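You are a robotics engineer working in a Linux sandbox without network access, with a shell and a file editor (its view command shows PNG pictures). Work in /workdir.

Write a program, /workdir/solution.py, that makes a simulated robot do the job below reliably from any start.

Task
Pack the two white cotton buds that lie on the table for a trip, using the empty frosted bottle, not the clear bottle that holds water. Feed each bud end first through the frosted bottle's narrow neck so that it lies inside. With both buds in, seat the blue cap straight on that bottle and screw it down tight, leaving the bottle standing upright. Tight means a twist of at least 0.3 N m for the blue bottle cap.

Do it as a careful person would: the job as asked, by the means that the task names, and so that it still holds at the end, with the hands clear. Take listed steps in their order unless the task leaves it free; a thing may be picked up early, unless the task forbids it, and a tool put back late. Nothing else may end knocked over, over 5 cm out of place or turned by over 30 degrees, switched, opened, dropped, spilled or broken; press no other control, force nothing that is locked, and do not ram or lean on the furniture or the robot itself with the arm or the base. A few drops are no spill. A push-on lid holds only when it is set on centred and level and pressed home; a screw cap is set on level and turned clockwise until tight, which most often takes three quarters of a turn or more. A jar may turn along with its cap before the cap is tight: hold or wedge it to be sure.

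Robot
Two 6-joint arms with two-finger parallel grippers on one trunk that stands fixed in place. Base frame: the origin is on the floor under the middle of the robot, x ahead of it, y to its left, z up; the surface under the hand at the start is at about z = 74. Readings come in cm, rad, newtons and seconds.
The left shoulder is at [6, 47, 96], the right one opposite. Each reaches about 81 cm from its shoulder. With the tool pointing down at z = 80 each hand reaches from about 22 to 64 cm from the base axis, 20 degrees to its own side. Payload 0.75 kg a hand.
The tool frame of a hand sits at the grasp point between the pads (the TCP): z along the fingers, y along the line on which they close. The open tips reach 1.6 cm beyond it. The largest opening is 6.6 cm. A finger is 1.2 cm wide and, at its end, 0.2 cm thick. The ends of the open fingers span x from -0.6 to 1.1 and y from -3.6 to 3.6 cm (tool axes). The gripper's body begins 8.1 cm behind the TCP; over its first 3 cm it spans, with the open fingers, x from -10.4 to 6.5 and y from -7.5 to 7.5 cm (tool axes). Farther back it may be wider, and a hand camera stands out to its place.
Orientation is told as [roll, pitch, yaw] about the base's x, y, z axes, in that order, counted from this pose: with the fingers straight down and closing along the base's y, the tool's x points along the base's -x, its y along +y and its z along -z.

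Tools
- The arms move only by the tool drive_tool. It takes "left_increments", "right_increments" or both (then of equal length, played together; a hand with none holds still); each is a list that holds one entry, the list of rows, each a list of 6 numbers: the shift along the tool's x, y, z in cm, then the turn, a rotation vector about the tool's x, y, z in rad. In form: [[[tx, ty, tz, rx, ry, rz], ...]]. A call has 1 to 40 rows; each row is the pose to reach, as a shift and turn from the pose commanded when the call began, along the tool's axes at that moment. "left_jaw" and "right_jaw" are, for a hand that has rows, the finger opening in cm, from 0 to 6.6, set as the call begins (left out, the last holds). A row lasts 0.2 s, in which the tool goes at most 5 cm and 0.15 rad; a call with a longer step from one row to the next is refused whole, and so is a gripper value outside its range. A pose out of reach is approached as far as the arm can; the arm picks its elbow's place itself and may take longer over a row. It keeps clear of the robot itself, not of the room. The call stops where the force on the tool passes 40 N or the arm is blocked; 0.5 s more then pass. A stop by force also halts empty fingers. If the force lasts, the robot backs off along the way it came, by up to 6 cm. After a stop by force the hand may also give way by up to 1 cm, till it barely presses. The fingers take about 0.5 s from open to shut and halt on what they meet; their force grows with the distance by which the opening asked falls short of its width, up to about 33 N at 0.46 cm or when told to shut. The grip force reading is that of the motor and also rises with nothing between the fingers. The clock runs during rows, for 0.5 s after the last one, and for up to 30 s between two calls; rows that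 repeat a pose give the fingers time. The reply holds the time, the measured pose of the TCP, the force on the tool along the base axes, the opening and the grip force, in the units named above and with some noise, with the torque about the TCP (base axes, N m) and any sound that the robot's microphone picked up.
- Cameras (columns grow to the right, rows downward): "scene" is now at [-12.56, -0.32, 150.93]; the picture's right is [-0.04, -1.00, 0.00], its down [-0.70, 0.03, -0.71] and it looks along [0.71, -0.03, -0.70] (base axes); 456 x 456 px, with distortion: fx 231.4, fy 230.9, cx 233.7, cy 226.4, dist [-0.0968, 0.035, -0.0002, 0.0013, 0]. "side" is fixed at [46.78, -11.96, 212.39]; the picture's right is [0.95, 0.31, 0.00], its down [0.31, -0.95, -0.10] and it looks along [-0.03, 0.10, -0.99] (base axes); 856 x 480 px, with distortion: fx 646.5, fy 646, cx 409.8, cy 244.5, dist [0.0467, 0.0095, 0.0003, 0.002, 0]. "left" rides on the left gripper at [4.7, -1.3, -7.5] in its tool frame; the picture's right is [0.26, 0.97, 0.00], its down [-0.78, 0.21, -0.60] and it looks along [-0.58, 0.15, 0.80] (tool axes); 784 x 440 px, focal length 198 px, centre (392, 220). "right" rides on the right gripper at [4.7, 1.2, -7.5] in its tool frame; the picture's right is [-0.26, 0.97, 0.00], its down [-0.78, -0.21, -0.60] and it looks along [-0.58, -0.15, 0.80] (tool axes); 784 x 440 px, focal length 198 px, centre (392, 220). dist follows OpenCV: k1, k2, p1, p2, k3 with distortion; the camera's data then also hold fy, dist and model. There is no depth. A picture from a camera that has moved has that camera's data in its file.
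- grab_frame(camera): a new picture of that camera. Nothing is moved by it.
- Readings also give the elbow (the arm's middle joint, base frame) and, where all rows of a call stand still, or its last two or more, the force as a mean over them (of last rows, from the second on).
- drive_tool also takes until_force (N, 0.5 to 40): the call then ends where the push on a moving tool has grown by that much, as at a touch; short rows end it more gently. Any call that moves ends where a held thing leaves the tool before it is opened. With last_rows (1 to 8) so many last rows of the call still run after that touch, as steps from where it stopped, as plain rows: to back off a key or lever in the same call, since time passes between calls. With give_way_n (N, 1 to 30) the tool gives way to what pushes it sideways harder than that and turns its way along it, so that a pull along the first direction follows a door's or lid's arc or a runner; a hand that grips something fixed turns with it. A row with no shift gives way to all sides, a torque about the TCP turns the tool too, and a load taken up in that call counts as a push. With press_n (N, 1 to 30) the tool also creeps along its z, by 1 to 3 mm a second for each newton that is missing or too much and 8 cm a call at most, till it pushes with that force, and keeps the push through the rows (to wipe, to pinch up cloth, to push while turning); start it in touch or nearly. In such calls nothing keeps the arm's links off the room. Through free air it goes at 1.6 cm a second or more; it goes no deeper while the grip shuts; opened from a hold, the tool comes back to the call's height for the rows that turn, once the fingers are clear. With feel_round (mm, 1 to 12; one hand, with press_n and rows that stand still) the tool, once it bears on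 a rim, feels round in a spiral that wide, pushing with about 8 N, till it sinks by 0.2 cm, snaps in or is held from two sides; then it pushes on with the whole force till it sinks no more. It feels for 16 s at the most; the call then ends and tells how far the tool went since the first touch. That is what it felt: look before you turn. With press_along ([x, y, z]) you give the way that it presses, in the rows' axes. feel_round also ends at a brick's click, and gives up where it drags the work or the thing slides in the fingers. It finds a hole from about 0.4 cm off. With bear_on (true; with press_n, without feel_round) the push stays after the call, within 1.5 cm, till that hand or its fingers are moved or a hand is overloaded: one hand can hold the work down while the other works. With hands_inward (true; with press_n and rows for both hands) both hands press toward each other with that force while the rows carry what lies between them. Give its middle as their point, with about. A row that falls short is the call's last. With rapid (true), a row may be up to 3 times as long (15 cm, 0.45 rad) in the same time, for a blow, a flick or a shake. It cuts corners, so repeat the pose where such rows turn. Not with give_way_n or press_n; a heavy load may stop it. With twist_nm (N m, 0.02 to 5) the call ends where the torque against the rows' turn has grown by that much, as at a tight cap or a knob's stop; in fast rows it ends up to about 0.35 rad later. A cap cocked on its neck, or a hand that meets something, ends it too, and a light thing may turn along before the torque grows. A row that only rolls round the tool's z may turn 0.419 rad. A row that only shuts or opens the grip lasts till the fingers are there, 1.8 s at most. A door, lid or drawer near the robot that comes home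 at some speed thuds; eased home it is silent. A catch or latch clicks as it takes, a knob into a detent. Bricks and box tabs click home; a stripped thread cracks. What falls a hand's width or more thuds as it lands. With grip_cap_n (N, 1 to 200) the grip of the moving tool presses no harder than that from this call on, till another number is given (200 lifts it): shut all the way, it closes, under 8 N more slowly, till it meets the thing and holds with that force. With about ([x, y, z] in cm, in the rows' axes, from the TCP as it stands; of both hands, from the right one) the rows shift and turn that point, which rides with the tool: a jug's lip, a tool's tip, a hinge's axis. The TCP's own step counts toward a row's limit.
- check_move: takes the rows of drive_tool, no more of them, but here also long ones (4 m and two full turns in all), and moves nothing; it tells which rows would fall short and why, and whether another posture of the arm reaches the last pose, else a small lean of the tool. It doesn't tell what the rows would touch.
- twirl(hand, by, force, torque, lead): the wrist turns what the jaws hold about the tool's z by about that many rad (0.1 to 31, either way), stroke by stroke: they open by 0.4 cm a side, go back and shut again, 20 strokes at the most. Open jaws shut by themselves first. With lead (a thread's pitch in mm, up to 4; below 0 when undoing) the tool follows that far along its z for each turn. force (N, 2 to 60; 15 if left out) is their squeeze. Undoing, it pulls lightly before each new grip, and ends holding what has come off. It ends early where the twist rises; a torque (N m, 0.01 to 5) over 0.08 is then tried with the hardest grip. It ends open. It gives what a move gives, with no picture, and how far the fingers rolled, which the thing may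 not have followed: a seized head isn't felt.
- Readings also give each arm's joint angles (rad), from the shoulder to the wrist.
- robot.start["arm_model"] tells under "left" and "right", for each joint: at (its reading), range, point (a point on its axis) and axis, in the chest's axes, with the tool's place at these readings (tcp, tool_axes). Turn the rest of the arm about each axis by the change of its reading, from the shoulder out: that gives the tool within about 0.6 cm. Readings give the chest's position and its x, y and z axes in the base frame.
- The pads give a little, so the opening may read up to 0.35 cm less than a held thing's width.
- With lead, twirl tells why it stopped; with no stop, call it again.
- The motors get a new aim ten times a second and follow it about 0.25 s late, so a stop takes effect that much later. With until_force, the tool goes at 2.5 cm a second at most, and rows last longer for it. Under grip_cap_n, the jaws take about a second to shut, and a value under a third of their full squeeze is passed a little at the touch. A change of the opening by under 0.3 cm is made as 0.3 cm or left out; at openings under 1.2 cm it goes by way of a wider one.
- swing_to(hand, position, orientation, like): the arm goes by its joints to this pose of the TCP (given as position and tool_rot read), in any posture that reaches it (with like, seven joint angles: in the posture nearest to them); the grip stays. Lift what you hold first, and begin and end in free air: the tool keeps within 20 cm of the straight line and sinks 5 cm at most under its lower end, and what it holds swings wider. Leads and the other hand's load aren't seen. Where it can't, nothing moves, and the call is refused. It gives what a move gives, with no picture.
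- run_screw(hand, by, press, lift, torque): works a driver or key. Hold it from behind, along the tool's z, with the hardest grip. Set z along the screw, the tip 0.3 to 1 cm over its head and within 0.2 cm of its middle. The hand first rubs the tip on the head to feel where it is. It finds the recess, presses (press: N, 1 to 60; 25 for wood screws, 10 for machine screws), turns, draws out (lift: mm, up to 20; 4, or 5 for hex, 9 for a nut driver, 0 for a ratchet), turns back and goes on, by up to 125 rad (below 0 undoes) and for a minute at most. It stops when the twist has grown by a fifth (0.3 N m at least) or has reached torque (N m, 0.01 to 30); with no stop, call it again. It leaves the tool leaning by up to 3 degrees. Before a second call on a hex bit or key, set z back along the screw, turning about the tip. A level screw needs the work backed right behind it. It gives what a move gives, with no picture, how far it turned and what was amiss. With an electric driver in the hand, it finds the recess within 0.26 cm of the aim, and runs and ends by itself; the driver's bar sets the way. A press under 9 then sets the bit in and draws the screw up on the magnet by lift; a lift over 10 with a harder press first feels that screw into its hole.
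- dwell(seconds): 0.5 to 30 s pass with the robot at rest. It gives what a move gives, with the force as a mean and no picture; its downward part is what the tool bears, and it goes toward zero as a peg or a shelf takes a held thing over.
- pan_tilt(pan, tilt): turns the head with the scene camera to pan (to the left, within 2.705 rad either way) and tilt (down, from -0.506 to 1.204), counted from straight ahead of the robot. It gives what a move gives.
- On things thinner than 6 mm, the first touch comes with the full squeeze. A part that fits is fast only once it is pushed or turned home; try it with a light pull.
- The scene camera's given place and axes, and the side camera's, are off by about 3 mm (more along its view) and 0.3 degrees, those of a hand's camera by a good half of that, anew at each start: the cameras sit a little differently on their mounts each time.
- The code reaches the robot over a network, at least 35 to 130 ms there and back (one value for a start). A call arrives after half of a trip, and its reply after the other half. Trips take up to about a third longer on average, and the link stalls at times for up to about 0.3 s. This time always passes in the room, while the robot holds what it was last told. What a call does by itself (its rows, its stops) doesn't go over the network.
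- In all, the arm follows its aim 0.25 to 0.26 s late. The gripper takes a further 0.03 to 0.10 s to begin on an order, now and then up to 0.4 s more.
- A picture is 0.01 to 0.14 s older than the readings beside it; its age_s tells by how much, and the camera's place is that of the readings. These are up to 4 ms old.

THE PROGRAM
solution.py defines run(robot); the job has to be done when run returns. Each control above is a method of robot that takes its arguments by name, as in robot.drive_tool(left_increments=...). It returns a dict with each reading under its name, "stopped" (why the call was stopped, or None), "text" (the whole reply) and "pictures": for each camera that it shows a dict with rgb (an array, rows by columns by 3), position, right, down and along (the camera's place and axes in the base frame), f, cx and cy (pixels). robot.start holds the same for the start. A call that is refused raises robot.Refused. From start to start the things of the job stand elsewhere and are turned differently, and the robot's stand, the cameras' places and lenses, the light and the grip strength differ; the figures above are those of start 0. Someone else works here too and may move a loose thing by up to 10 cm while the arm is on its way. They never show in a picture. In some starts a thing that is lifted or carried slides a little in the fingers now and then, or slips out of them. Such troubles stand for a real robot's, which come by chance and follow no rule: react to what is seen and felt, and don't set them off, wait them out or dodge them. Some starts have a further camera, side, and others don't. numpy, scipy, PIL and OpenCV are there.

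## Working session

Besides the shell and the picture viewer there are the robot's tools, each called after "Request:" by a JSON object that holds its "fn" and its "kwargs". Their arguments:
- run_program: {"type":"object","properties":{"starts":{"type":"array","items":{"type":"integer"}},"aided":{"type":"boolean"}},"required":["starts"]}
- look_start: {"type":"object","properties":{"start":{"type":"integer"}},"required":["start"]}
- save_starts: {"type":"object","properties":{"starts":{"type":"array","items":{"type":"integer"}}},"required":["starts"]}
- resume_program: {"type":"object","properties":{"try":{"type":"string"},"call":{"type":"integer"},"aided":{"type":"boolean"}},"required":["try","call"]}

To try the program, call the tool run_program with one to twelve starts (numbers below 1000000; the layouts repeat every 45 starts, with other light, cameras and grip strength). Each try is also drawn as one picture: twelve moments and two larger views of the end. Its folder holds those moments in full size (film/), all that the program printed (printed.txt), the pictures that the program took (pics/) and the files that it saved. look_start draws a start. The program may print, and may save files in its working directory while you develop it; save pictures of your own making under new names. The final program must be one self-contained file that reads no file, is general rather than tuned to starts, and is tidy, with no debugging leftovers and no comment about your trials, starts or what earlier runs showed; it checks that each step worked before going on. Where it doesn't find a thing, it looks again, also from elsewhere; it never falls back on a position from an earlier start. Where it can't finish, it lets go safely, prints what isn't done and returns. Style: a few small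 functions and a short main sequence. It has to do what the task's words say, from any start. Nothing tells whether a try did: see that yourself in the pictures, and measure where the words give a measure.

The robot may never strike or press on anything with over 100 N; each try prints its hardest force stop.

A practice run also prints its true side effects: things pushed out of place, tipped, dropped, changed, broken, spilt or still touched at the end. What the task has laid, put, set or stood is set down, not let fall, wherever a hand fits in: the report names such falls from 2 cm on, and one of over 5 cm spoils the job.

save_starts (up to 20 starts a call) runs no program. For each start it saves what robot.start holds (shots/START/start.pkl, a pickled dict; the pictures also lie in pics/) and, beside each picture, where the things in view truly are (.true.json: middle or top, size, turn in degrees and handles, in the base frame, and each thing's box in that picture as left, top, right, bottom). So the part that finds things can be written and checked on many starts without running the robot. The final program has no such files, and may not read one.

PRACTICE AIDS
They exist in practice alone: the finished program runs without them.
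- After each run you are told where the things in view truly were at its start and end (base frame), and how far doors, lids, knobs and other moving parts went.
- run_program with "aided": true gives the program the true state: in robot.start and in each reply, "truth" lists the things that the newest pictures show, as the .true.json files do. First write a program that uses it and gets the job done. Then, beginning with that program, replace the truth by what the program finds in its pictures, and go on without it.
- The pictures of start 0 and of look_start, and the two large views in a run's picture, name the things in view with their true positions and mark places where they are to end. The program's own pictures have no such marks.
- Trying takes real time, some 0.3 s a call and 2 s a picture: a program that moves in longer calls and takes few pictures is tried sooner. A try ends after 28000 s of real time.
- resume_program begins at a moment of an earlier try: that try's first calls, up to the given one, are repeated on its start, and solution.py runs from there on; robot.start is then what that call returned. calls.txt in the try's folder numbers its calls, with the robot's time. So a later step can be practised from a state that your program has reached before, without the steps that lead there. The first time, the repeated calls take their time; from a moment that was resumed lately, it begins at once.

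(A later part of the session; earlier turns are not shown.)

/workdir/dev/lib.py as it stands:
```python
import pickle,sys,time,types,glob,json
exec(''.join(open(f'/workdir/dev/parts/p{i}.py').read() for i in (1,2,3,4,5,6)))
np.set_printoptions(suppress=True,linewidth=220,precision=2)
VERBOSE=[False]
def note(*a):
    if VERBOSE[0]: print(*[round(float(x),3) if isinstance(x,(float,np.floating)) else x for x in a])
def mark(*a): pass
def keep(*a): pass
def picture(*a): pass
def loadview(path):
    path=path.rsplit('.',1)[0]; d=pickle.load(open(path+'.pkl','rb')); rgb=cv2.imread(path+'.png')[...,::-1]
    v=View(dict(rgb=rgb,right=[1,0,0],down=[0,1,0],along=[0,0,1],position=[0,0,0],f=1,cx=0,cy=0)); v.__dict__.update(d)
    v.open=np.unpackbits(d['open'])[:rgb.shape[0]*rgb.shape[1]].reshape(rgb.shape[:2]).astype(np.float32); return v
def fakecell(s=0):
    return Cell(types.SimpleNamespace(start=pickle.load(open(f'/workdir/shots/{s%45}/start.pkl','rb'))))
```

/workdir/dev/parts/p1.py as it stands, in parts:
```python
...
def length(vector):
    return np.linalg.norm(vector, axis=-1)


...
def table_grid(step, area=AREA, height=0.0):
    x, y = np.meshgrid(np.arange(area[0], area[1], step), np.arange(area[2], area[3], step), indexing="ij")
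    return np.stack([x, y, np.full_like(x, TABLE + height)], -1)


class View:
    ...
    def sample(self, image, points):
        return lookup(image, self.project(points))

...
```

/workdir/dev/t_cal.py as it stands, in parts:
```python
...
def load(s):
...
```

View /tmp/a.png

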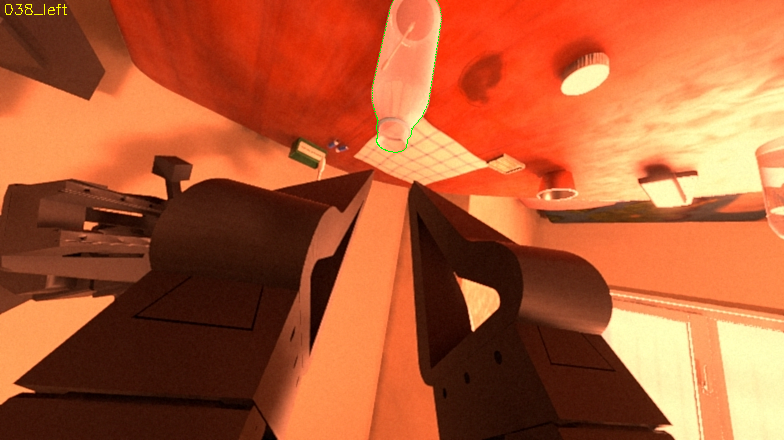

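```bash
cd /workdir/dev; cat > t_col.py <<'EOF'
from lib import *
import collections
R=[]
for r in sorted(glob.glob('/workdir/runs/01[1256]_*')):
    D=collections.defaultdict(lambda:collections.defaultdict(list))
    fs=sorted(glob.glob(r+'/v/*.pkl'))[13:70]
    for f in fs[::2]:
        v=loadview(f); cam=f.split('_')[-1][:-4]
        if not v.truth: continue
        rgb=v.rgb.astype(np.float32); ch=[np.ascontiguousarray(rgb[...,i]) for i in range(3)]
        samp=lambda P:np.array([v.sample(c,P) for c in ch]).T[v.sample(v.open,P)>.99]
        G=table_grid(1.5,(24,56,-30,35)).reshape(-1,3); W=samp(G); W=W[(W[:,0]>1.45*W[:,1])&(W[:,0]>45)]
        if len(W)<40: continue
        D[cam]['wood'].append(np.median(W,0))
        for t in v.truth:
            c=np.array(t['centre'])
            if t['name'] in('blue bottle cap','white bottle cap') and c[2]<75 and length(c-v.eye)>12:
                S=samp(c+[[x,y,.8] for x in(-.5,0,.5) for y in(-.5,0,.5)])
                if len(S)>5: D[cam][t['name'][:4]].append(np.median(S,0))
            if t['name']=='frosted bottle' and length((c-v.eye)[:2])>14:
                S=samp(c+[[x,y,z] for x in(-1,1) for y in(-1,1) for z in range(-7,4)])
                if len(S)>30: D[cam]['wall'].append(S[np.argsort(S[:,1:].sum(1)/S[:,0])[len(S)//5]])
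    for cam,d in D.items(): R.append((r.split('/')[-1],cam,{k:np.array(x) for k,x in d.items()}))
pickle.dump(R,open('/tmp/col.pkl','wb'))
EOF
OMP_NUM_THREADS=1 timeout 570 python t_col.py; cat > /tmp/c2.py <<'EOF'
import pickle,numpy as np
np.set_printoptions(suppress=True,precision=2,linewidth=200)
R=pickle.load(open('/tmp/col.pkl','rb')); print(len(R))
rat=lambda x:x[1:]/x[0]
for key in('wood','blue','whit','wall'):
    A=np.array([np.r_[rat(np.median(d[key],0)),rat(np.median(d['wood'],0)),np.median(d[key],0)[0]] for _,_,d in R if key in d]); 
    print(key,len(A),'g/r b/r pct',np.percentile(A[:,0],[0,5,50,95,100]),np.percentile(A[:,1],[0,5,50,95,100]),'red',np.percentile(A[:,4],[0,50,100]))
    L=np.log(A); 
    if key!='wood': print('   sd',L[:,:2].std(0),'slope',[round(np.polyfit(L[:,2+i],L[:,i],1)[0],2) for i in(0,1)],'resid',[round(np.std(L[:,i]-np.polyval(np.polyfit(L[:,2+i],L[:,i],1),L[:,2+i])),3) for i in(0,1)])
R.sort(key=lambda r:rat(np.median(r[2]['wood'],0)).sum())
for r in R[:7]+R[-4:]: print(r[0],r[1],*['%s %s'%(k,np.median(x,0).astype(int)) for k,x in r[2].items()])
EOF
python /tmp/c2.py
```

```text
141
wood 141 g/r b/r pct [0.26 0.38 0.42 0.45 0.5 ] [0.08 0.18 0.23 0.27 0.3 ] red [ 81.47 142.77 254.03]
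blue 112 g/r b/r pct [0.68 1.08 1.2  1.3  1.43] [0.53 1.09 1.29 1.45 1.65] red [ 70.31 146.45 254.56]
   sd [0.08 0.12] slope [np.float64(0.66), np.float64(0.42)] resid [np.float64(0.066), np.float64(0.101)]
whit 120 g/r b/r pct [0.74 0.92 1.   1.03 1.09] [0.63 0.85 0.99 1.04 1.09] red [ 42.22 251.85 255.  ]
   sd [0.04 0.08] slope [np.float64(0.18), np.float64(0.23)] resid [np.float64(0.04), np.float64(0.067)]
wall 132 g/r b/r pct [0.62 0.69 0.79 0.94 1.03] [0.43 0.6  0.72 0.94 1.09] red [ 89.41 137.98 255.  ]
   sd [0.09 0.14] slope [np.float64(0.21), np.float64(0.09)] resid [np.float64(0.093), np.float64(0.14)]
016_start93 left wood [253  66  20] wall [254 157 109] blue [240 163 126] whit [254 248 182]
011_start1 scene wood [113  40  18] wall [116  82  71] whit [243 214 198]
011_start25 scene wood [145  52  23] wall [161 124 116] blue [127 141 148] whit [255 253 241]
016_start95 scene wood [81 30 12] wall [89 75 73] whit [183 174 165] blue [ 70  91 102]
012_start85 left wood [128  47  22] wall [177 158 155] whit [222 219 208]
012_start85 scene wood [120  44  22] wall [129 100  90] whit [255 231 211]
011_start36 scene wood [142  54  24] wall [158 123 110] whit [255 254 233] blue [110 125 125]
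016_start90 right wood [202  95  58] wall [163 115 105] blue [215 253 254] whit [253 254 254]
015_start117 left wood [131  65  36] whit [233 254 254] wall [170 176 186] blue [ 82 107 119]
011_start24 left wood [254 127  69] wall [254 237 226] whit [254 254 254] blue [254 254 254]
011_start20 right wood [132  65  40] wall [108  94  92] blue [154 220 254]
```

```bash
cd /workdir/dev; ls ../shots | wc -l; python sheet.py 016_start93 22 23 011_start24/3 011_start24/4; grep -c view ../runs/011_start24/log.txt
```

```text
45
84
```

View /tmp/a.png

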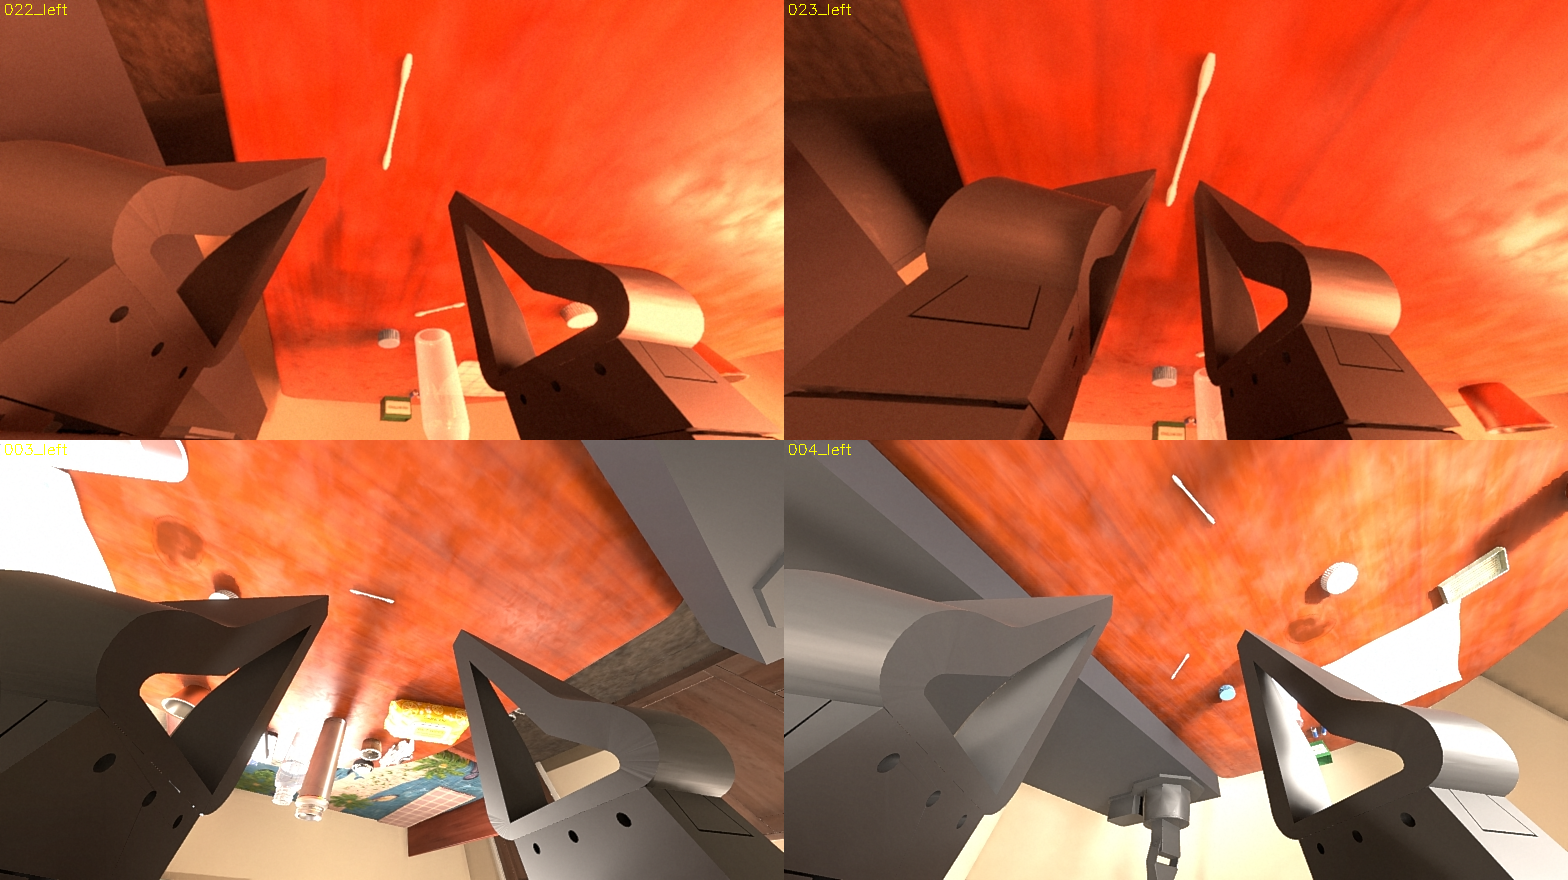

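```bash
cd /workdir/dev; wc -l parts/*.py; cat parts/p1.py
```

```text
   42 parts/dbg.py
  169 parts/p1.py
  277 parts/p2.py
   81 parts/p3.py
  257 parts/p4.py
  573 parts/p5.py
   39 parts/p6.py
 1438 total
"""Pack two cotton buds into the frosted bottle and screw its blue cap down tight.

The arms' readings are off by several degrees, so each arm first calibrates itself by
matching its camera's pictures of the table to the head camera's. All poses below are
4x4 matrices in that common frame. Lengths are in cm, angles in rad.
"""
import copy
import itertools

import cv2
import numpy as np
from scipy import ndimage
from scipy.optimize import least_squares
from scipy.spatial.transform import Rotation

TABLE = 74.0
AREA = (20, 76, -44, 48)                # the part of the table that is searched: x, x, y, y
STAND = (17.5, 83.3)                    # the front and the top of the robot's own stand: x, z
UP = np.array([0.0, 0.0, 1.0])
DOWN = np.diag([-1.0, 1.0, -1.0])       # the tool's axes with the fingers straight down
TRAVEL = 29.0                           # the TCP's height over the table on long moves
TIP = 1.6                               # how far the fingertips reach beyond the TCP
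PINCH = np.array([0.2, 0.0, 1.37])      # where the fingertips hold a bud's shaft, in the tool's frame
OPEN = 6.6
LEVEL = np.pi / 2                       # the pitch of a level hand
TIGHT = 0.44                            # the twist to be read, in N m: 0.3 and a margin for the wrist's friction

# Round things, as (height, radius) along their outline.
BOTTLE = [(0, 2.7), (0.5, 3.0), (10.8, 3.0), (12.2, 2.65), (14.4, 1.58), (14.55, 1.78),
          (14.85, 1.78), (14.9, 1.52), (16.3, 1.52)]
RING = [(14.55, 1.78), (14.85, 1.78)]
CAP = [(0, 1.8), (1.6, 1.8)]
RIM, CAP_HEIGHT = BOTTLE[-1][0], CAP[-1][0]
BODY_GRIP = 9.7                         # the height at which the bottle is held
CAP_GRIP = 0.35 + TIP                   # the height of the TCP over the lower edge of a cap that it holds
BUD_LENGTH, BUD_AXIS = 7.4, 0.23
PINCH_FORCE = 6                         # in N; a hard pinch shoots a bud out of the fingertips


class Trouble(Exception):
    """A step could not be done."""


# ---------------------------------------------------------------- poses and pictures

def turn(vector):
    return Rotation.from_rotvec(vector).as_matrix()


def turn_of(matrix):
    return Rotation.from_matrix(matrix[:3, :3]).as_rotvec()


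def pose(position=(0, 0, 0), axes=np.eye(3)):
    result = np.eye(4)
    result[:3, :3], result[:3, 3] = axes, position
    return result


def aim(position, yaw, pitch=0.0, spin=0.0):
    """A tool pose: fingers down, then raised by pitch toward yaw, then spun about themselves."""
    return pose(position, turn(yaw * UP) @ turn([0, -pitch, 0]) @ DOWN @ turn(spin * UP))


def shifted(frame, by):
    return pose(by) @ frame


def carry(frame, points):
    return np.asarray(points, float) @ frame[:3, :3].T + frame[:3, 3]


def gap(start, end):
    """The distance and the angle between two poses."""
    return length(end[:3, 3] - start[:3, 3]), length(turn_of(end @ np.linalg.inv(start)))


def length(vector):
    return np.linalg.norm(vector, axis=-1)


def heading(angle):
    return np.stack([np.cos(angle), np.sin(angle), 0 * angle], -1)


def lack(value, wanted):
    return np.maximum(0, wanted - value)


def bearing(vector):
    return np.arctan2(vector[..., 1], vector[..., 0])


def blur(image, sigma):
    return cv2.GaussianBlur(image, (0, 0), sigma)


def table_grid(step, area=AREA, height=0.0):
    x, y = np.meshgrid(np.arange(area[0], area[1], step), np.arange(area[2], area[3], step), indexing="ij")
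    return np.stack([x, y, np.full_like(x, TABLE + height)], -1)


class View:
    """A picture with its camera's pose and the colour measures that the finders use."""

    def __init__(self, picture):
        axes = np.array([picture["right"], picture["down"], picture["along"]], float).T
        self.pose = pose(picture["position"], Rotation.from_matrix(axes).as_matrix())
        self.focal = np.array([picture["f"], picture.get("fy", picture["f"])], float)
        self.centre = np.array([picture["cx"], picture["cy"]], float)
        self.lens = np.array(picture.get("dist", np.zeros(5)), float)
        self.rgb = np.asarray(picture["rgb"])[..., :3]
        red, green, blue = np.moveaxis(self.rgb.astype(np.float32), -1, 0)
        soft_red, soft_green, soft_blue = (blur(c, 0.8) for c in (red, green, blue))
        wood = (soft_red > 1.45 * soft_green) & (soft_red > 1.6 * soft_blue) & (soft_red > 45)
        level = np.median(red[wood]) if wood.any() else 140.0
        self.wood = wood.astype(np.float32)
        self.grain = np.log(green + 0.3 * red + 10)
        self.white = (0.35 * green + 0.65 * blue - 0.28 * red) / level
        self.pale = (green + blue + 6) / (2 * red + 20)
        self.blue = (0.5 * (green + blue) - red) / (0.5 * (green + blue) + 30)
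        self.tint = (0.5 * (green + blue) - red) / level
        self.open = np.ones_like(red)

    @property
    def eye(self):
        return self.pose[:3, 3]

    def moved(self, change):
        """The same picture with the camera shifted and turned about itself."""
        other = copy.copy(self)
        other.pose = pose(self.eye + change[:3], turn(change[3:]) @ self.pose[:3, :3])
        return other

    def project(self, points):
        local = (np.asarray(points, float) - self.eye) @ self.pose[:3, :3]
        x, y = np.moveaxis(local[..., :2] / np.maximum(local[..., 2:], 1e-2), -1, 0)
        if self.lens.any():
            k1, k2, p1, p2, k3 = self.lens
            r2 = np.minimum(x * x + y * y, 4)
            k = 1 + r2 * (k1 + r2 * (k2 + r2 * k3))
            x, y = (x * k + 2 * p1 * x * y + p2 * (r2 + 2 * x * x),
                    y * k + 2 * p2 * x * y + p1 * (r2 + 2 * y * y))
        return np.clip(np.stack([x, y], -1) * self.focal + self.centre - 0.5, -3e3, 3e3)

    def sample(self, image, points):
        return lookup(image, self.project(points))

    def pixel_size(self, point):
        return length(point - self.eye) / self.focal[0]

    def hide(self, points):
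        """Mark what the hull of these points covers as not to be looked at."""
        cv2.fillConvexPoly(self.open, cv2.convexHull(np.round(self.project(points)).astype(np.int32)), 0)

    def hide_balls(self, middles, radii):
        corners = np.array([p for p in itertools.product((-1, 0, 1), repeat=3) if any(p)])
        for middle, radius in zip(middles, radii):
            if (middle - self.eye) @ self.pose[:3, 2] > radius + 1:
                self.hide(middle + radius * corners / length(corners)[:, None])


def lookup(image, pixels):
    """The image's values at any array of pixel places; zero outside it."""
    flat = pixels.reshape(-1, 2).astype(np.float32)
    rows = np.resize(flat, (-(-len(flat) // 1024), 1024, 2))
    return cv2.remap(image, rows, None, cv2.INTER_LINEAR).ravel()[:len(flat)].reshape(pixels.shape[:-1])
```

```bash
cd /workdir/dev; cat parts/p2.py parts/p3.py
```

```text
# ---------------------------------------------------------------- the arms

UPPER_ARM, FOREARM, HAND = np.array([5.955, 0, 30.0]), 30.0, 19.98
WRIST_TO_TOOL = np.array([[0.0, 0, 1], [0, 1, 0], [-1, 0, 0]])
JOINT_LOW = np.array([-2.9, -1.7, 0.8, -2.9, -1.75, -2.93])
JOINT_HIGH = np.array([2.9, 1.18, 2.95, 2.9, 2.1, 2.93])
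# A finger as slices: (z, least x, most x, thickness).
FINGER = [(1.7, -0.45, 0.9, 0.35), (-4.3, -1.7, 2.3, 1.4), (-5.7, -1.9, 3.0, 1.8), (-7.0, -1.9, 2.6, 2.2)]
# The hand as balls in the tool frame: (x, y, z, radius).
HAND_BALLS = np.array([(0.4, -2.8, -4.5, 2.7), (0.4, 2.8, -4.5, 2.7), (4.8, 0, -8.3, 2.6), (0, -5.2, -10, 2.9),
                       (0, 5.2, -10, 2.9), (0, 0, -10, 3.2), (-4.5, 0, -12, 3), (-7.8, 0, -11.5, 3.4),
                       (0, 0, -15, 3.8), (0, 0, -20, 3.8)])


def finger_points(opening, side):
    return np.array([[x, side * (opening / 2 + y), z] for z, low, high, thick in FINGER
                     for x in (low, high) for y in (-0.05, thick)])


class Link:
    """The robot with its latest readings and its two arms."""

    def __init__(self, robot):
        self.robot, self.readings = robot, robot.start
        self.arms = Arm(self, "left"), Arm(self, "right")

    def call(self, name, **arguments):
        try:
            self.readings = getattr(self.robot, name)(**arguments)
        except self.robot.Refused as refusal:
            raise Trouble(f"{name} was refused: {refusal}") from None
        if self.readings["stopped"]:
            for arm in self.arms:
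                arm.resync()
        return self.readings

    def picture(self, camera):
        return View(self.robot.grab_frame(camera=camera)["pictures"][camera])


class Arm:
    """One arm: its kinematics, its calibration, and moves that allow for sag and friction."""

    def __init__(self, link, name):
        self.link, self.name = link, name
        self.side = 1 if name == "right" else -1
        start = link.robot.start
        self.shoulder = np.add(start["arm_model"][name]["point"][1], start["chest position"])
        self.error = np.zeros(15)       # joint offsets, base shift, camera shift, camera turn
        self.aimed = self.joints        # the joint angles of the commanded pose
        self.adrift = True              # whether these are only estimated

    def reading(self, key):
        return self.link.readings[f"{self.name}_{key}"]

    @property
    def opening(self):
        return self.reading("gripper_width")

    @property
    def joints(self):
        return np.delete(self.reading("joint angles"), 2)

    def chain(self, q):
        """The elbow, the wrist and the tool's pose of the ideal arm."""
        upper = turn(self.side * q[0] * UP) @ turn([0, q[1], 0])
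        fore = upper @ turn([0, q[2] - np.pi / 2, 0])
        hand = fore @ turn([self.side * q[3], 0, 0]) @ turn([0, q[4], 0]) @ turn([self.side * q[5], 0, 0])
        elbow = self.shoulder + upper @ UPPER_ARM
        wrist = elbow + FOREARM * fore[:, 0]
        return elbow, wrist, pose(wrist + HAND * hand[:, 0], hand @ WRIST_TO_TOOL)

    def correction(self, q, error):
        """What turns a pose as it is read into the true one."""
        return pose(error[6:9]) @ self.chain(q + error[:6])[2] @ np.linalg.inv(self.chain(q)[2])

    def camera_pose(self, read, q, error):
        return self.correction(q, error) @ read @ pose(error[9:12], turn(error[12:]))

    @property
    def pose(self):
        axes = Rotation.from_euler("xyz", self.reading("tool_rot")).as_matrix() @ DOWN
        return self.correction(self.joints, self.error) @ pose(self.reading("position"), axes)

    @property
    def height(self):
        return self.pose[2, 3] - TABLE

    def solve(self, goal):
        """The joint readings that put the tool truly at the goal; a straight wrist is kept from rolling."""
        wrist = goal[:3, 3] - HAND * goal[:3, 2] - self.shoulder - self.error[6:9]
        reach, upper = length(wrist), length(UPPER_ARM)
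        lift = np.arctan2(wrist[2], length(wrist[:2]))
        at_shoulder, at_wrist = (np.arccos(np.clip((reach ** 2 + a * a - b * b) / (2 * reach * a), -1, 1))
                                 for a, b in ((upper, FOREARM), (FOREARM, upper)))
        lean, dip = np.arctan2(UPPER_ARM[2], UPPER_ARM[0]) - lift - at_shoulder, at_wrist - lift
        hand = (turn(bearing(wrist) * UP) @ turn([0, dip, 0])).T @ goal[:3, :3] @ WRIST_TO_TOOL.T
        _, across, up = hand[:, 0]
        roll = np.arctan2(-across * up, max(up * up, 0.04 - across * across))
        rest = turn([-roll, 0, 0]) @ hand
        q = [self.side * bearing(wrist), lean, dip - lean + np.pi / 2, self.side * roll,
             np.arctan2(-rest[2, 0], rest[0, 0]), self.side * np.arctan2(-rest[1, 2], rest[1, 1])]
        return q - self.error[:6]

    def reaches(self, goal):
        """Whether the arm gets to the pose, with the hand clear of the robot's stand."""
        q, off_stand = self.solve(goal), length((carry(goal, HAND_BALLS[:, :3])[:, ::2] - STAND).clip(0))
        return bool(np.all(q > JOINT_LOW) and np.all(q < JOINT_HIGH) and np.all(off_stand > HAND_BALLS[:, 3] + 0.8))

    def toward(self, point):
        return bearing(point - self.shoulder - self.error[6:9])

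    def distance(self, point):
        return length((point - self.shoulder - self.error[6:9])[..., :2])

    def facing(self, point, pitch=0.0, spin=0.0):
        """A tool pose at the point that lies in the arm's own plane."""
        return aim(point, self.toward(point), pitch, spin)

    def balls(self, tool):
        """The arm and its hand as balls, with the tool at this pose."""
        elbow, wrist, _ = self.chain(self.solve(tool) + self.error[:6])
        limbs = np.r_[np.linspace(self.shoulder, elbow, 9), np.linspace(elbow, wrist, 11)] + self.error[6:9]
        return np.r_[carry(tool, HAND_BALLS[:, :3]), limbs], np.r_[HAND_BALLS[:, 3], [3.2] * len(limbs)]

    def slack(self, q):
        """How far each joint sags from its command, and how far friction holds it back."""
        elbow, wrist, tool = self.chain(q)
        e, w, t = (np.array([elbow, wrist, tool[:3, 3]]) - self.shoulder) @ heading(self.side * q[0]) / 100
        sag = [0, -7 * e - 35 * w - 11 * t, -22 * (w - e) - 1.5 * (t - e), 0, -10 * (t - w), 0]
        return np.array(sag) / 1000, np.array([2.5, 8 + 21 * t, 6.5, 2.5, 4, 3.5]) / 1000

    def drive(self, rows, jaw=None, **options):
        """Command a list of joint angles, one to a row."""
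        back = np.linalg.inv(self.chain(self.aimed)[2])
        steps = [back @ self.chain(q)[2] for q in rows]
        options[f"{self.name}_increments"] = [[[*step[:3, 3].tolist(), *turn_of(step).tolist()] for step in steps]]
        if jaw is not None:
            options[f"{self.name}_jaw"] = float(jaw)
        reply = self.link.call("drive_tool", **options)
        if reply["stopped"] or "out of reach" in reply["text"]:
            self.resync()
            raise Trouble(f"the {self.name} arm fell short: {(reply['stopped'] or 'out of reach').split(';')[0]}")
        self.aimed = rows[-1]

    def resync(self):
        """Estimate the commanded pose after the robot has changed it by itself."""
        self.aimed, self.adrift = self.joints + self.slack(self.joints)[0], True

    def grip(self, jaw, rows=5, **options):
        self.drive([self.aimed] * rows, jaw, **options)
        return self.opening

    def relax(self):
        """Stop pressing on whatever the hand touches, without moving it."""
        self.drive([self.joints + self.slack(self.joints)[0]] * 2)

    def nudge(self, ahead=0.0, roll=0.0, rows=5, jaw=None, **options):
        """Move along and about the fingers' own axis, from whatever pose is commanded."""
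        steps = [[0, 0, ahead * part, 0, 0, roll * part] for part in np.linspace(0, 1, rows + 1)[1:].tolist()]
        if jaw is not None:
            options[f"{self.name}_jaw"] = jaw
        reply = self.link.call("drive_tool", **{f"{self.name}_increments": [steps]}, **options)
        self.resync()
        return reply

    def swing(self, goal):
        """Go by the joints through free air; this also sets the commanded pose exactly."""
        q = self.solve(goal)
        sag, friction = self.slack(q)
        q = q + sag + friction * np.clip((q - self.joints) / 0.02, -1, 1)
        command = self.chain(q)[2]
        angles = Rotation.from_matrix(command[:3, :3] @ DOWN).as_euler("xyz")
        reply = self.link.call("swing_to", hand=self.name, position=command[:3, 3].tolist(),
                               orientation=angles.tolist(), like=np.insert(q, 2, 0).tolist())
        if reply["stopped"]:
            raise Trouble(f"the {self.name} arm was stopped: {reply['stopped'].split(';')[0]}")
        self.aimed, self.adrift = q, False

    def path(self, start, goal, count):
        """Poses on a straight line; seen from the arm's plane, their axes change as by evenly turning joints."""
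        joints = np.linspace(self.solve(start), self.solve(goal), count + 1) + self.error[:6]
        tools = [shifted(self.chain(q)[2], self.error[6:9]) for q in joints]
        return [pose(place, turn((self.toward(place) - self.toward(tool[:3, 3])) * UP) @ tool[:3, :3])
                for tool, place in zip(tools, np.linspace(start[:3, 3], goal[:3, 3], count + 1))]

    def follow(self, poses, jaw=None):
        """Go through the poses, one to a row, with the commands leading by the sag and the friction."""
        path, rows = [self.solve(p) for p in [self.pose] + poses], []
        sag, friction = self.slack(self.joints)
        drag = np.clip((self.aimed - self.joints - sag) / friction, -1, 1)
        for before, q in zip(path, path[1:]):
            sag, friction = self.slack(q)
            drag = np.clip(drag + (q - before) / 0.002, -1, 1)
            rows.append(q + sag + friction * drag)
        rows = list(np.unwrap([self.aimed] + rows, axis=0)[1:])
        rows = [(self.aimed + rows[0]) / 2] + rows + rows[-1:] * 2
        for i in range(0, len(rows), 40):
            self.drive(rows[i:i + 40], jaw)

    def line(self, goal, step=4.0, jaw=None):
        """Go in a straight line, at most step cm a row."""
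        if self.adrift and self.height > RIM + 7:
            self.swing(self.pose)
        rough = self.path(self.pose, goal, 8)
        far, angle = 8 * np.max([gap(a, b) for a, b in zip(rough, rough[1:])], 0)
        count = int(max(2, np.ceil(far / step), np.ceil(angle / 0.1)))
        self.follow(self.path(self.pose, goal, count)[1:], jaw)
        note("line", self.name, goal[:3, 3], "err", self.pose[:3, 3] - goal[:3, 3], gap(self.pose, goal)[1], "q", self.joints)  # DBG

    def settle(self, goal, within, tries=6):
        """Close in on a pose nearby, winding each joint through its friction first."""
        for _ in range(tries):
            far, angle = gap(self.pose, goal)
            if far < within and angle < 0.012:
                break
            need = self.solve(goal) - self.solve(self.pose)
            sag, friction = self.slack(self.joints)
            way = np.sign(need) * (abs(need) > within * np.array([0.006, 0.006, 0.01, 0.02, 0.02, 0.04]))
            pull = (self.aimed - self.joints - sag) * way
            change = np.clip(need * abs(way) + way * np.maximum(0, 0.8 * friction - pull), -0.06, 0.06)
            self.drive([self.aimed + 0.5 * change] + [self.aimed + change] * 3)
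            note("  settle", self.pose[:3, 3] - goal[:3, 3], gap(self.pose, goal)[1], "need", need * 1000, "pull", pull * 1000, "fr", friction[1] * 1000)  # DBG
        return gap(self.pose, goal)[0]

    def go(self, goal, step, within):
        self.line(goal, step)
        if self.settle(goal, within) > 0.6:
            raise Trouble(f"the {self.name} hand did not get to its place")

    def above(self, goal, height=TRAVEL):
        """The pose over the goal at a height above the table, drawn in as far as the reach demands.

        A hand that is nearly level is turned into the arm's plane, as its wrist is nearly straight there."""
        toward = self.toward(goal[:3, 3])
        swivel = toward - bearing(goal[:3, 2]) if goal[2, 2] > -0.6 else 0
        top = pose([*goal[:2, 3], max(goal[2, 3], TABLE + height)], turn(swivel * UP) @ goal[:3, :3])
        return next(filter(self.reaches, (shifted(top, -back * heading(toward)) for back in range(16))), top)

    def rise(self):
        if self.height < TRAVEL - 4:
            self.line(self.above(self.pose), 2.5)

    def travel(self, goal, jaw=None):
        """Go up, across at a safe height, and down to the goal."""
        self.rise()
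        self.line(self.above(goal))
        self.line(goal, 2.0, jaw)

    def look(self):
        """A picture from the hand's camera, with its true pose and the fingers masked."""
        self.link.call("dwell", seconds=0.5)
        view = self.link.picture(self.name)
        view.read, view.joints, view.tool = view.pose, self.joints, self.pose
        view.pose = self.camera_pose(view.read, view.joints, self.error)
        for side in (1, -1):
            points = carry(view.tool, finger_points(self.opening, side))
            for i in range(0, len(points) - 4, 4):
                view.hide(points[i:i + 8])
        keep(view, self.name)  # DBG
        return view

    def polar(self, azimuth, radius, height, pitch=0.0, spin=0.0, skew=0.0):
        """A pose given from the arm's own shoulder; the same numbers suit both arms."""
        place = self.shoulder + radius * heading(self.side * azimuth)
        return aim([*place[:2], TABLE + height], self.side * (azimuth + skew), pitch, self.side * spin)

    def park(self):
        """Go to the arm's own side, out of the other's way and of the head's view."""
        rest = self.polar(0.0, 28, 38)
        if gap(self.pose, rest)[0] > 4:
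            self.rise()
            if self.pose[2, 2] > -0.7:
                self.line(rest)
            self.swing(rest)


# ---------------------------------------------------------------- calibration by the table's grain

def texture(view, grid, step, fine, wide):
    """The table's grain from above, band-passed and of even contrast, and where it is seen."""
    pixels, rays = view.project(grid), grid - view.eye
    seen = lookup(cv2.erode(view.wood * view.open, np.ones((5, 5), np.uint8), borderValue=0), pixels) > 0.99
    seen = (seen & (length(rays[..., :2]) < -1.5 * rays[..., 2])).astype(np.float32)

    def mean(image, size):
        return blur(image * seen, size / step) / (blur(seen, size / step) + 1e-4)

    grain = lookup(view.grain, pixels)
    band = mean(grain, fine) - mean(grain, wide)
    return band * seen / np.sqrt(mean(band * band, 2 * wide) + 1e-5), seen * (blur(seen, fine / step) > 0.9)


def rough_match(view, reference, step=0.4, margin=16):
    """The change of a camera's pose that roughly lays its picture on the reference."""
    grid, height, trials = table_grid(step), view.eye[2] - TABLE, []
    known, known_seen = (np.pad(a, margin) for a in texture(reference, grid, step, 0.45, 2.0))
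    for yaw, (x, y) in itertools.product(np.arange(-4, 5) * 0.04, [(0, 0), (.07, 0), (-.07, 0), (0, .07), (0, -.07)]):
        change = np.array([height * y, -height * x, 0, x, y, yaw])
        band, seen = texture(view.moved(change), grid, step, 0.45, 2.0)
        overlap = cv2.matchTemplate(known_seen, seen, cv2.TM_CCORR).clip(0)
        score = cv2.matchTemplate(known * known_seen, band * seen, cv2.TM_CCORR) / np.sqrt(overlap + 200)
        change[:2] += (np.array(np.unravel_index(score.argmax(), score.shape)) - margin) * step
        trials.append((score.max(), change))
    return max(trials, key=lambda trial: trial[0])[1]


def grain_equations(views, step, fine, wide):
    """Normal equations for the pose changes that make all pictures agree on the grain."""
    grid = table_grid(step)
    bands, weights = map(np.array, zip(*(texture(v, grid, step, fine, wide) for v in views)))
    misfit = (bands - (bands * weights).sum(0) / (weights.sum(0) + 1e-6)) ** 2 * weights
    weights = weights / (1 + np.array([blur(m, wide / step) for m in misfit]) / 0.2)
    total = weights.sum(0) + 1e-6
    common = (bands * weights).sum(0) / total
    used = ndimage.binary_erosion((weights > 0).sum(0) >= 2)
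    slope = np.stack(np.gradient(common, step), -1)[used]
    normal, right, weighted, agreement = np.zeros((6 * len(views),) * 2), [], [], []
    for i, (view, band, weight) in enumerate(zip(views, bands[:, used], weights[:, used])):
        rays = grid[used] - view.eye
        shift = np.c_[slope, -(slope * rays[:, :2]).sum(1) / rays[:, 2]]
        jacobian = np.c_[shift, np.cross(rays, shift)]
        weighted.append(jacobian * weight[:, None])
        normal[6 * i:6 * i + 6, 6 * i:6 * i + 6] = jacobian.T @ weighted[-1]
        right.append(weighted[-1].T @ (band - common[used]))
        others = (common[used] * total[used] - band * weight) / (total[used] - weight + 1e-6) * (weight > 0)
        agreement.append(band @ others / (length(band * (weight > 0)) * length(others) + 1e-6))
    weighted, scale = np.hstack(weighted), (step / fine) ** 2 / 3.6
    return scale * (normal - weighted.T @ (weighted / total[used, None])), scale * np.concatenate(right), agreement


def align(reference, views):
    """The views at their true poses, reference first, with each one's spread and agreement."""
    changes = np.array([np.zeros(6)] + [rough_match(v, reference) for v in views])
    spread = np.array([[0.003, 0.003, 0.3, 0.005, 0.005, 1e-4]] + [[3, 3, 3, 0.2, 0.2, 0.2]] * len(views))
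    prior, views = np.diag(spread.ravel() ** -2), [reference] + views
    for level in [(0.4, 0.6, 2.5)] * 7 + [(0.4, 0.4, 1.6)] * 7 + [(0.25, 0.25, 1.0)] * 8:
        normal, right, agreement = grain_equations([v.moved(c) for v, c in zip(views, changes)], *level)
        changes += np.linalg.solve(normal + prior, right - prior @ changes.ravel()).reshape(-1, 6)
    spread = np.sqrt(np.diag(np.linalg.inv(normal + prior))).reshape(-1, 6)
    return [v.moved(c) for v, c in zip(views, changes)], spread, np.array(agreement)


def fit_errors(arm, views, spread):
    """Set the arm's errors so that they explain the cameras' true poses; gives the misfit in cm."""
    usual = np.r_[np.radians([1, 0.5, 0.4, 3, 3, 3.5]), 1, 1, 0.6, [0.18] * 3, [0.004] * 3]
    spread = np.hypot(spread, [0.03] * 3 + [0.001] * 3)

    def misfit(error):
        poses = [arm.camera_pose(v.read, v.joints, error) for v in views]
        return np.array([[*(p[:3, 3] - v.eye), *turn_of(p @ np.linalg.inv(v.pose))] for p, v in zip(poses, views)])

    for loss in ("linear", "soft_l1"):
        arm.error = least_squares(lambda e: np.r_[(misfit(e) / spread).ravel(), e / usual], arm.error,
                                  x_scale=usual, loss=loss, f_scale=2.5).x
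    return np.median(length(misfit(arm.error)[:, :3]))
```

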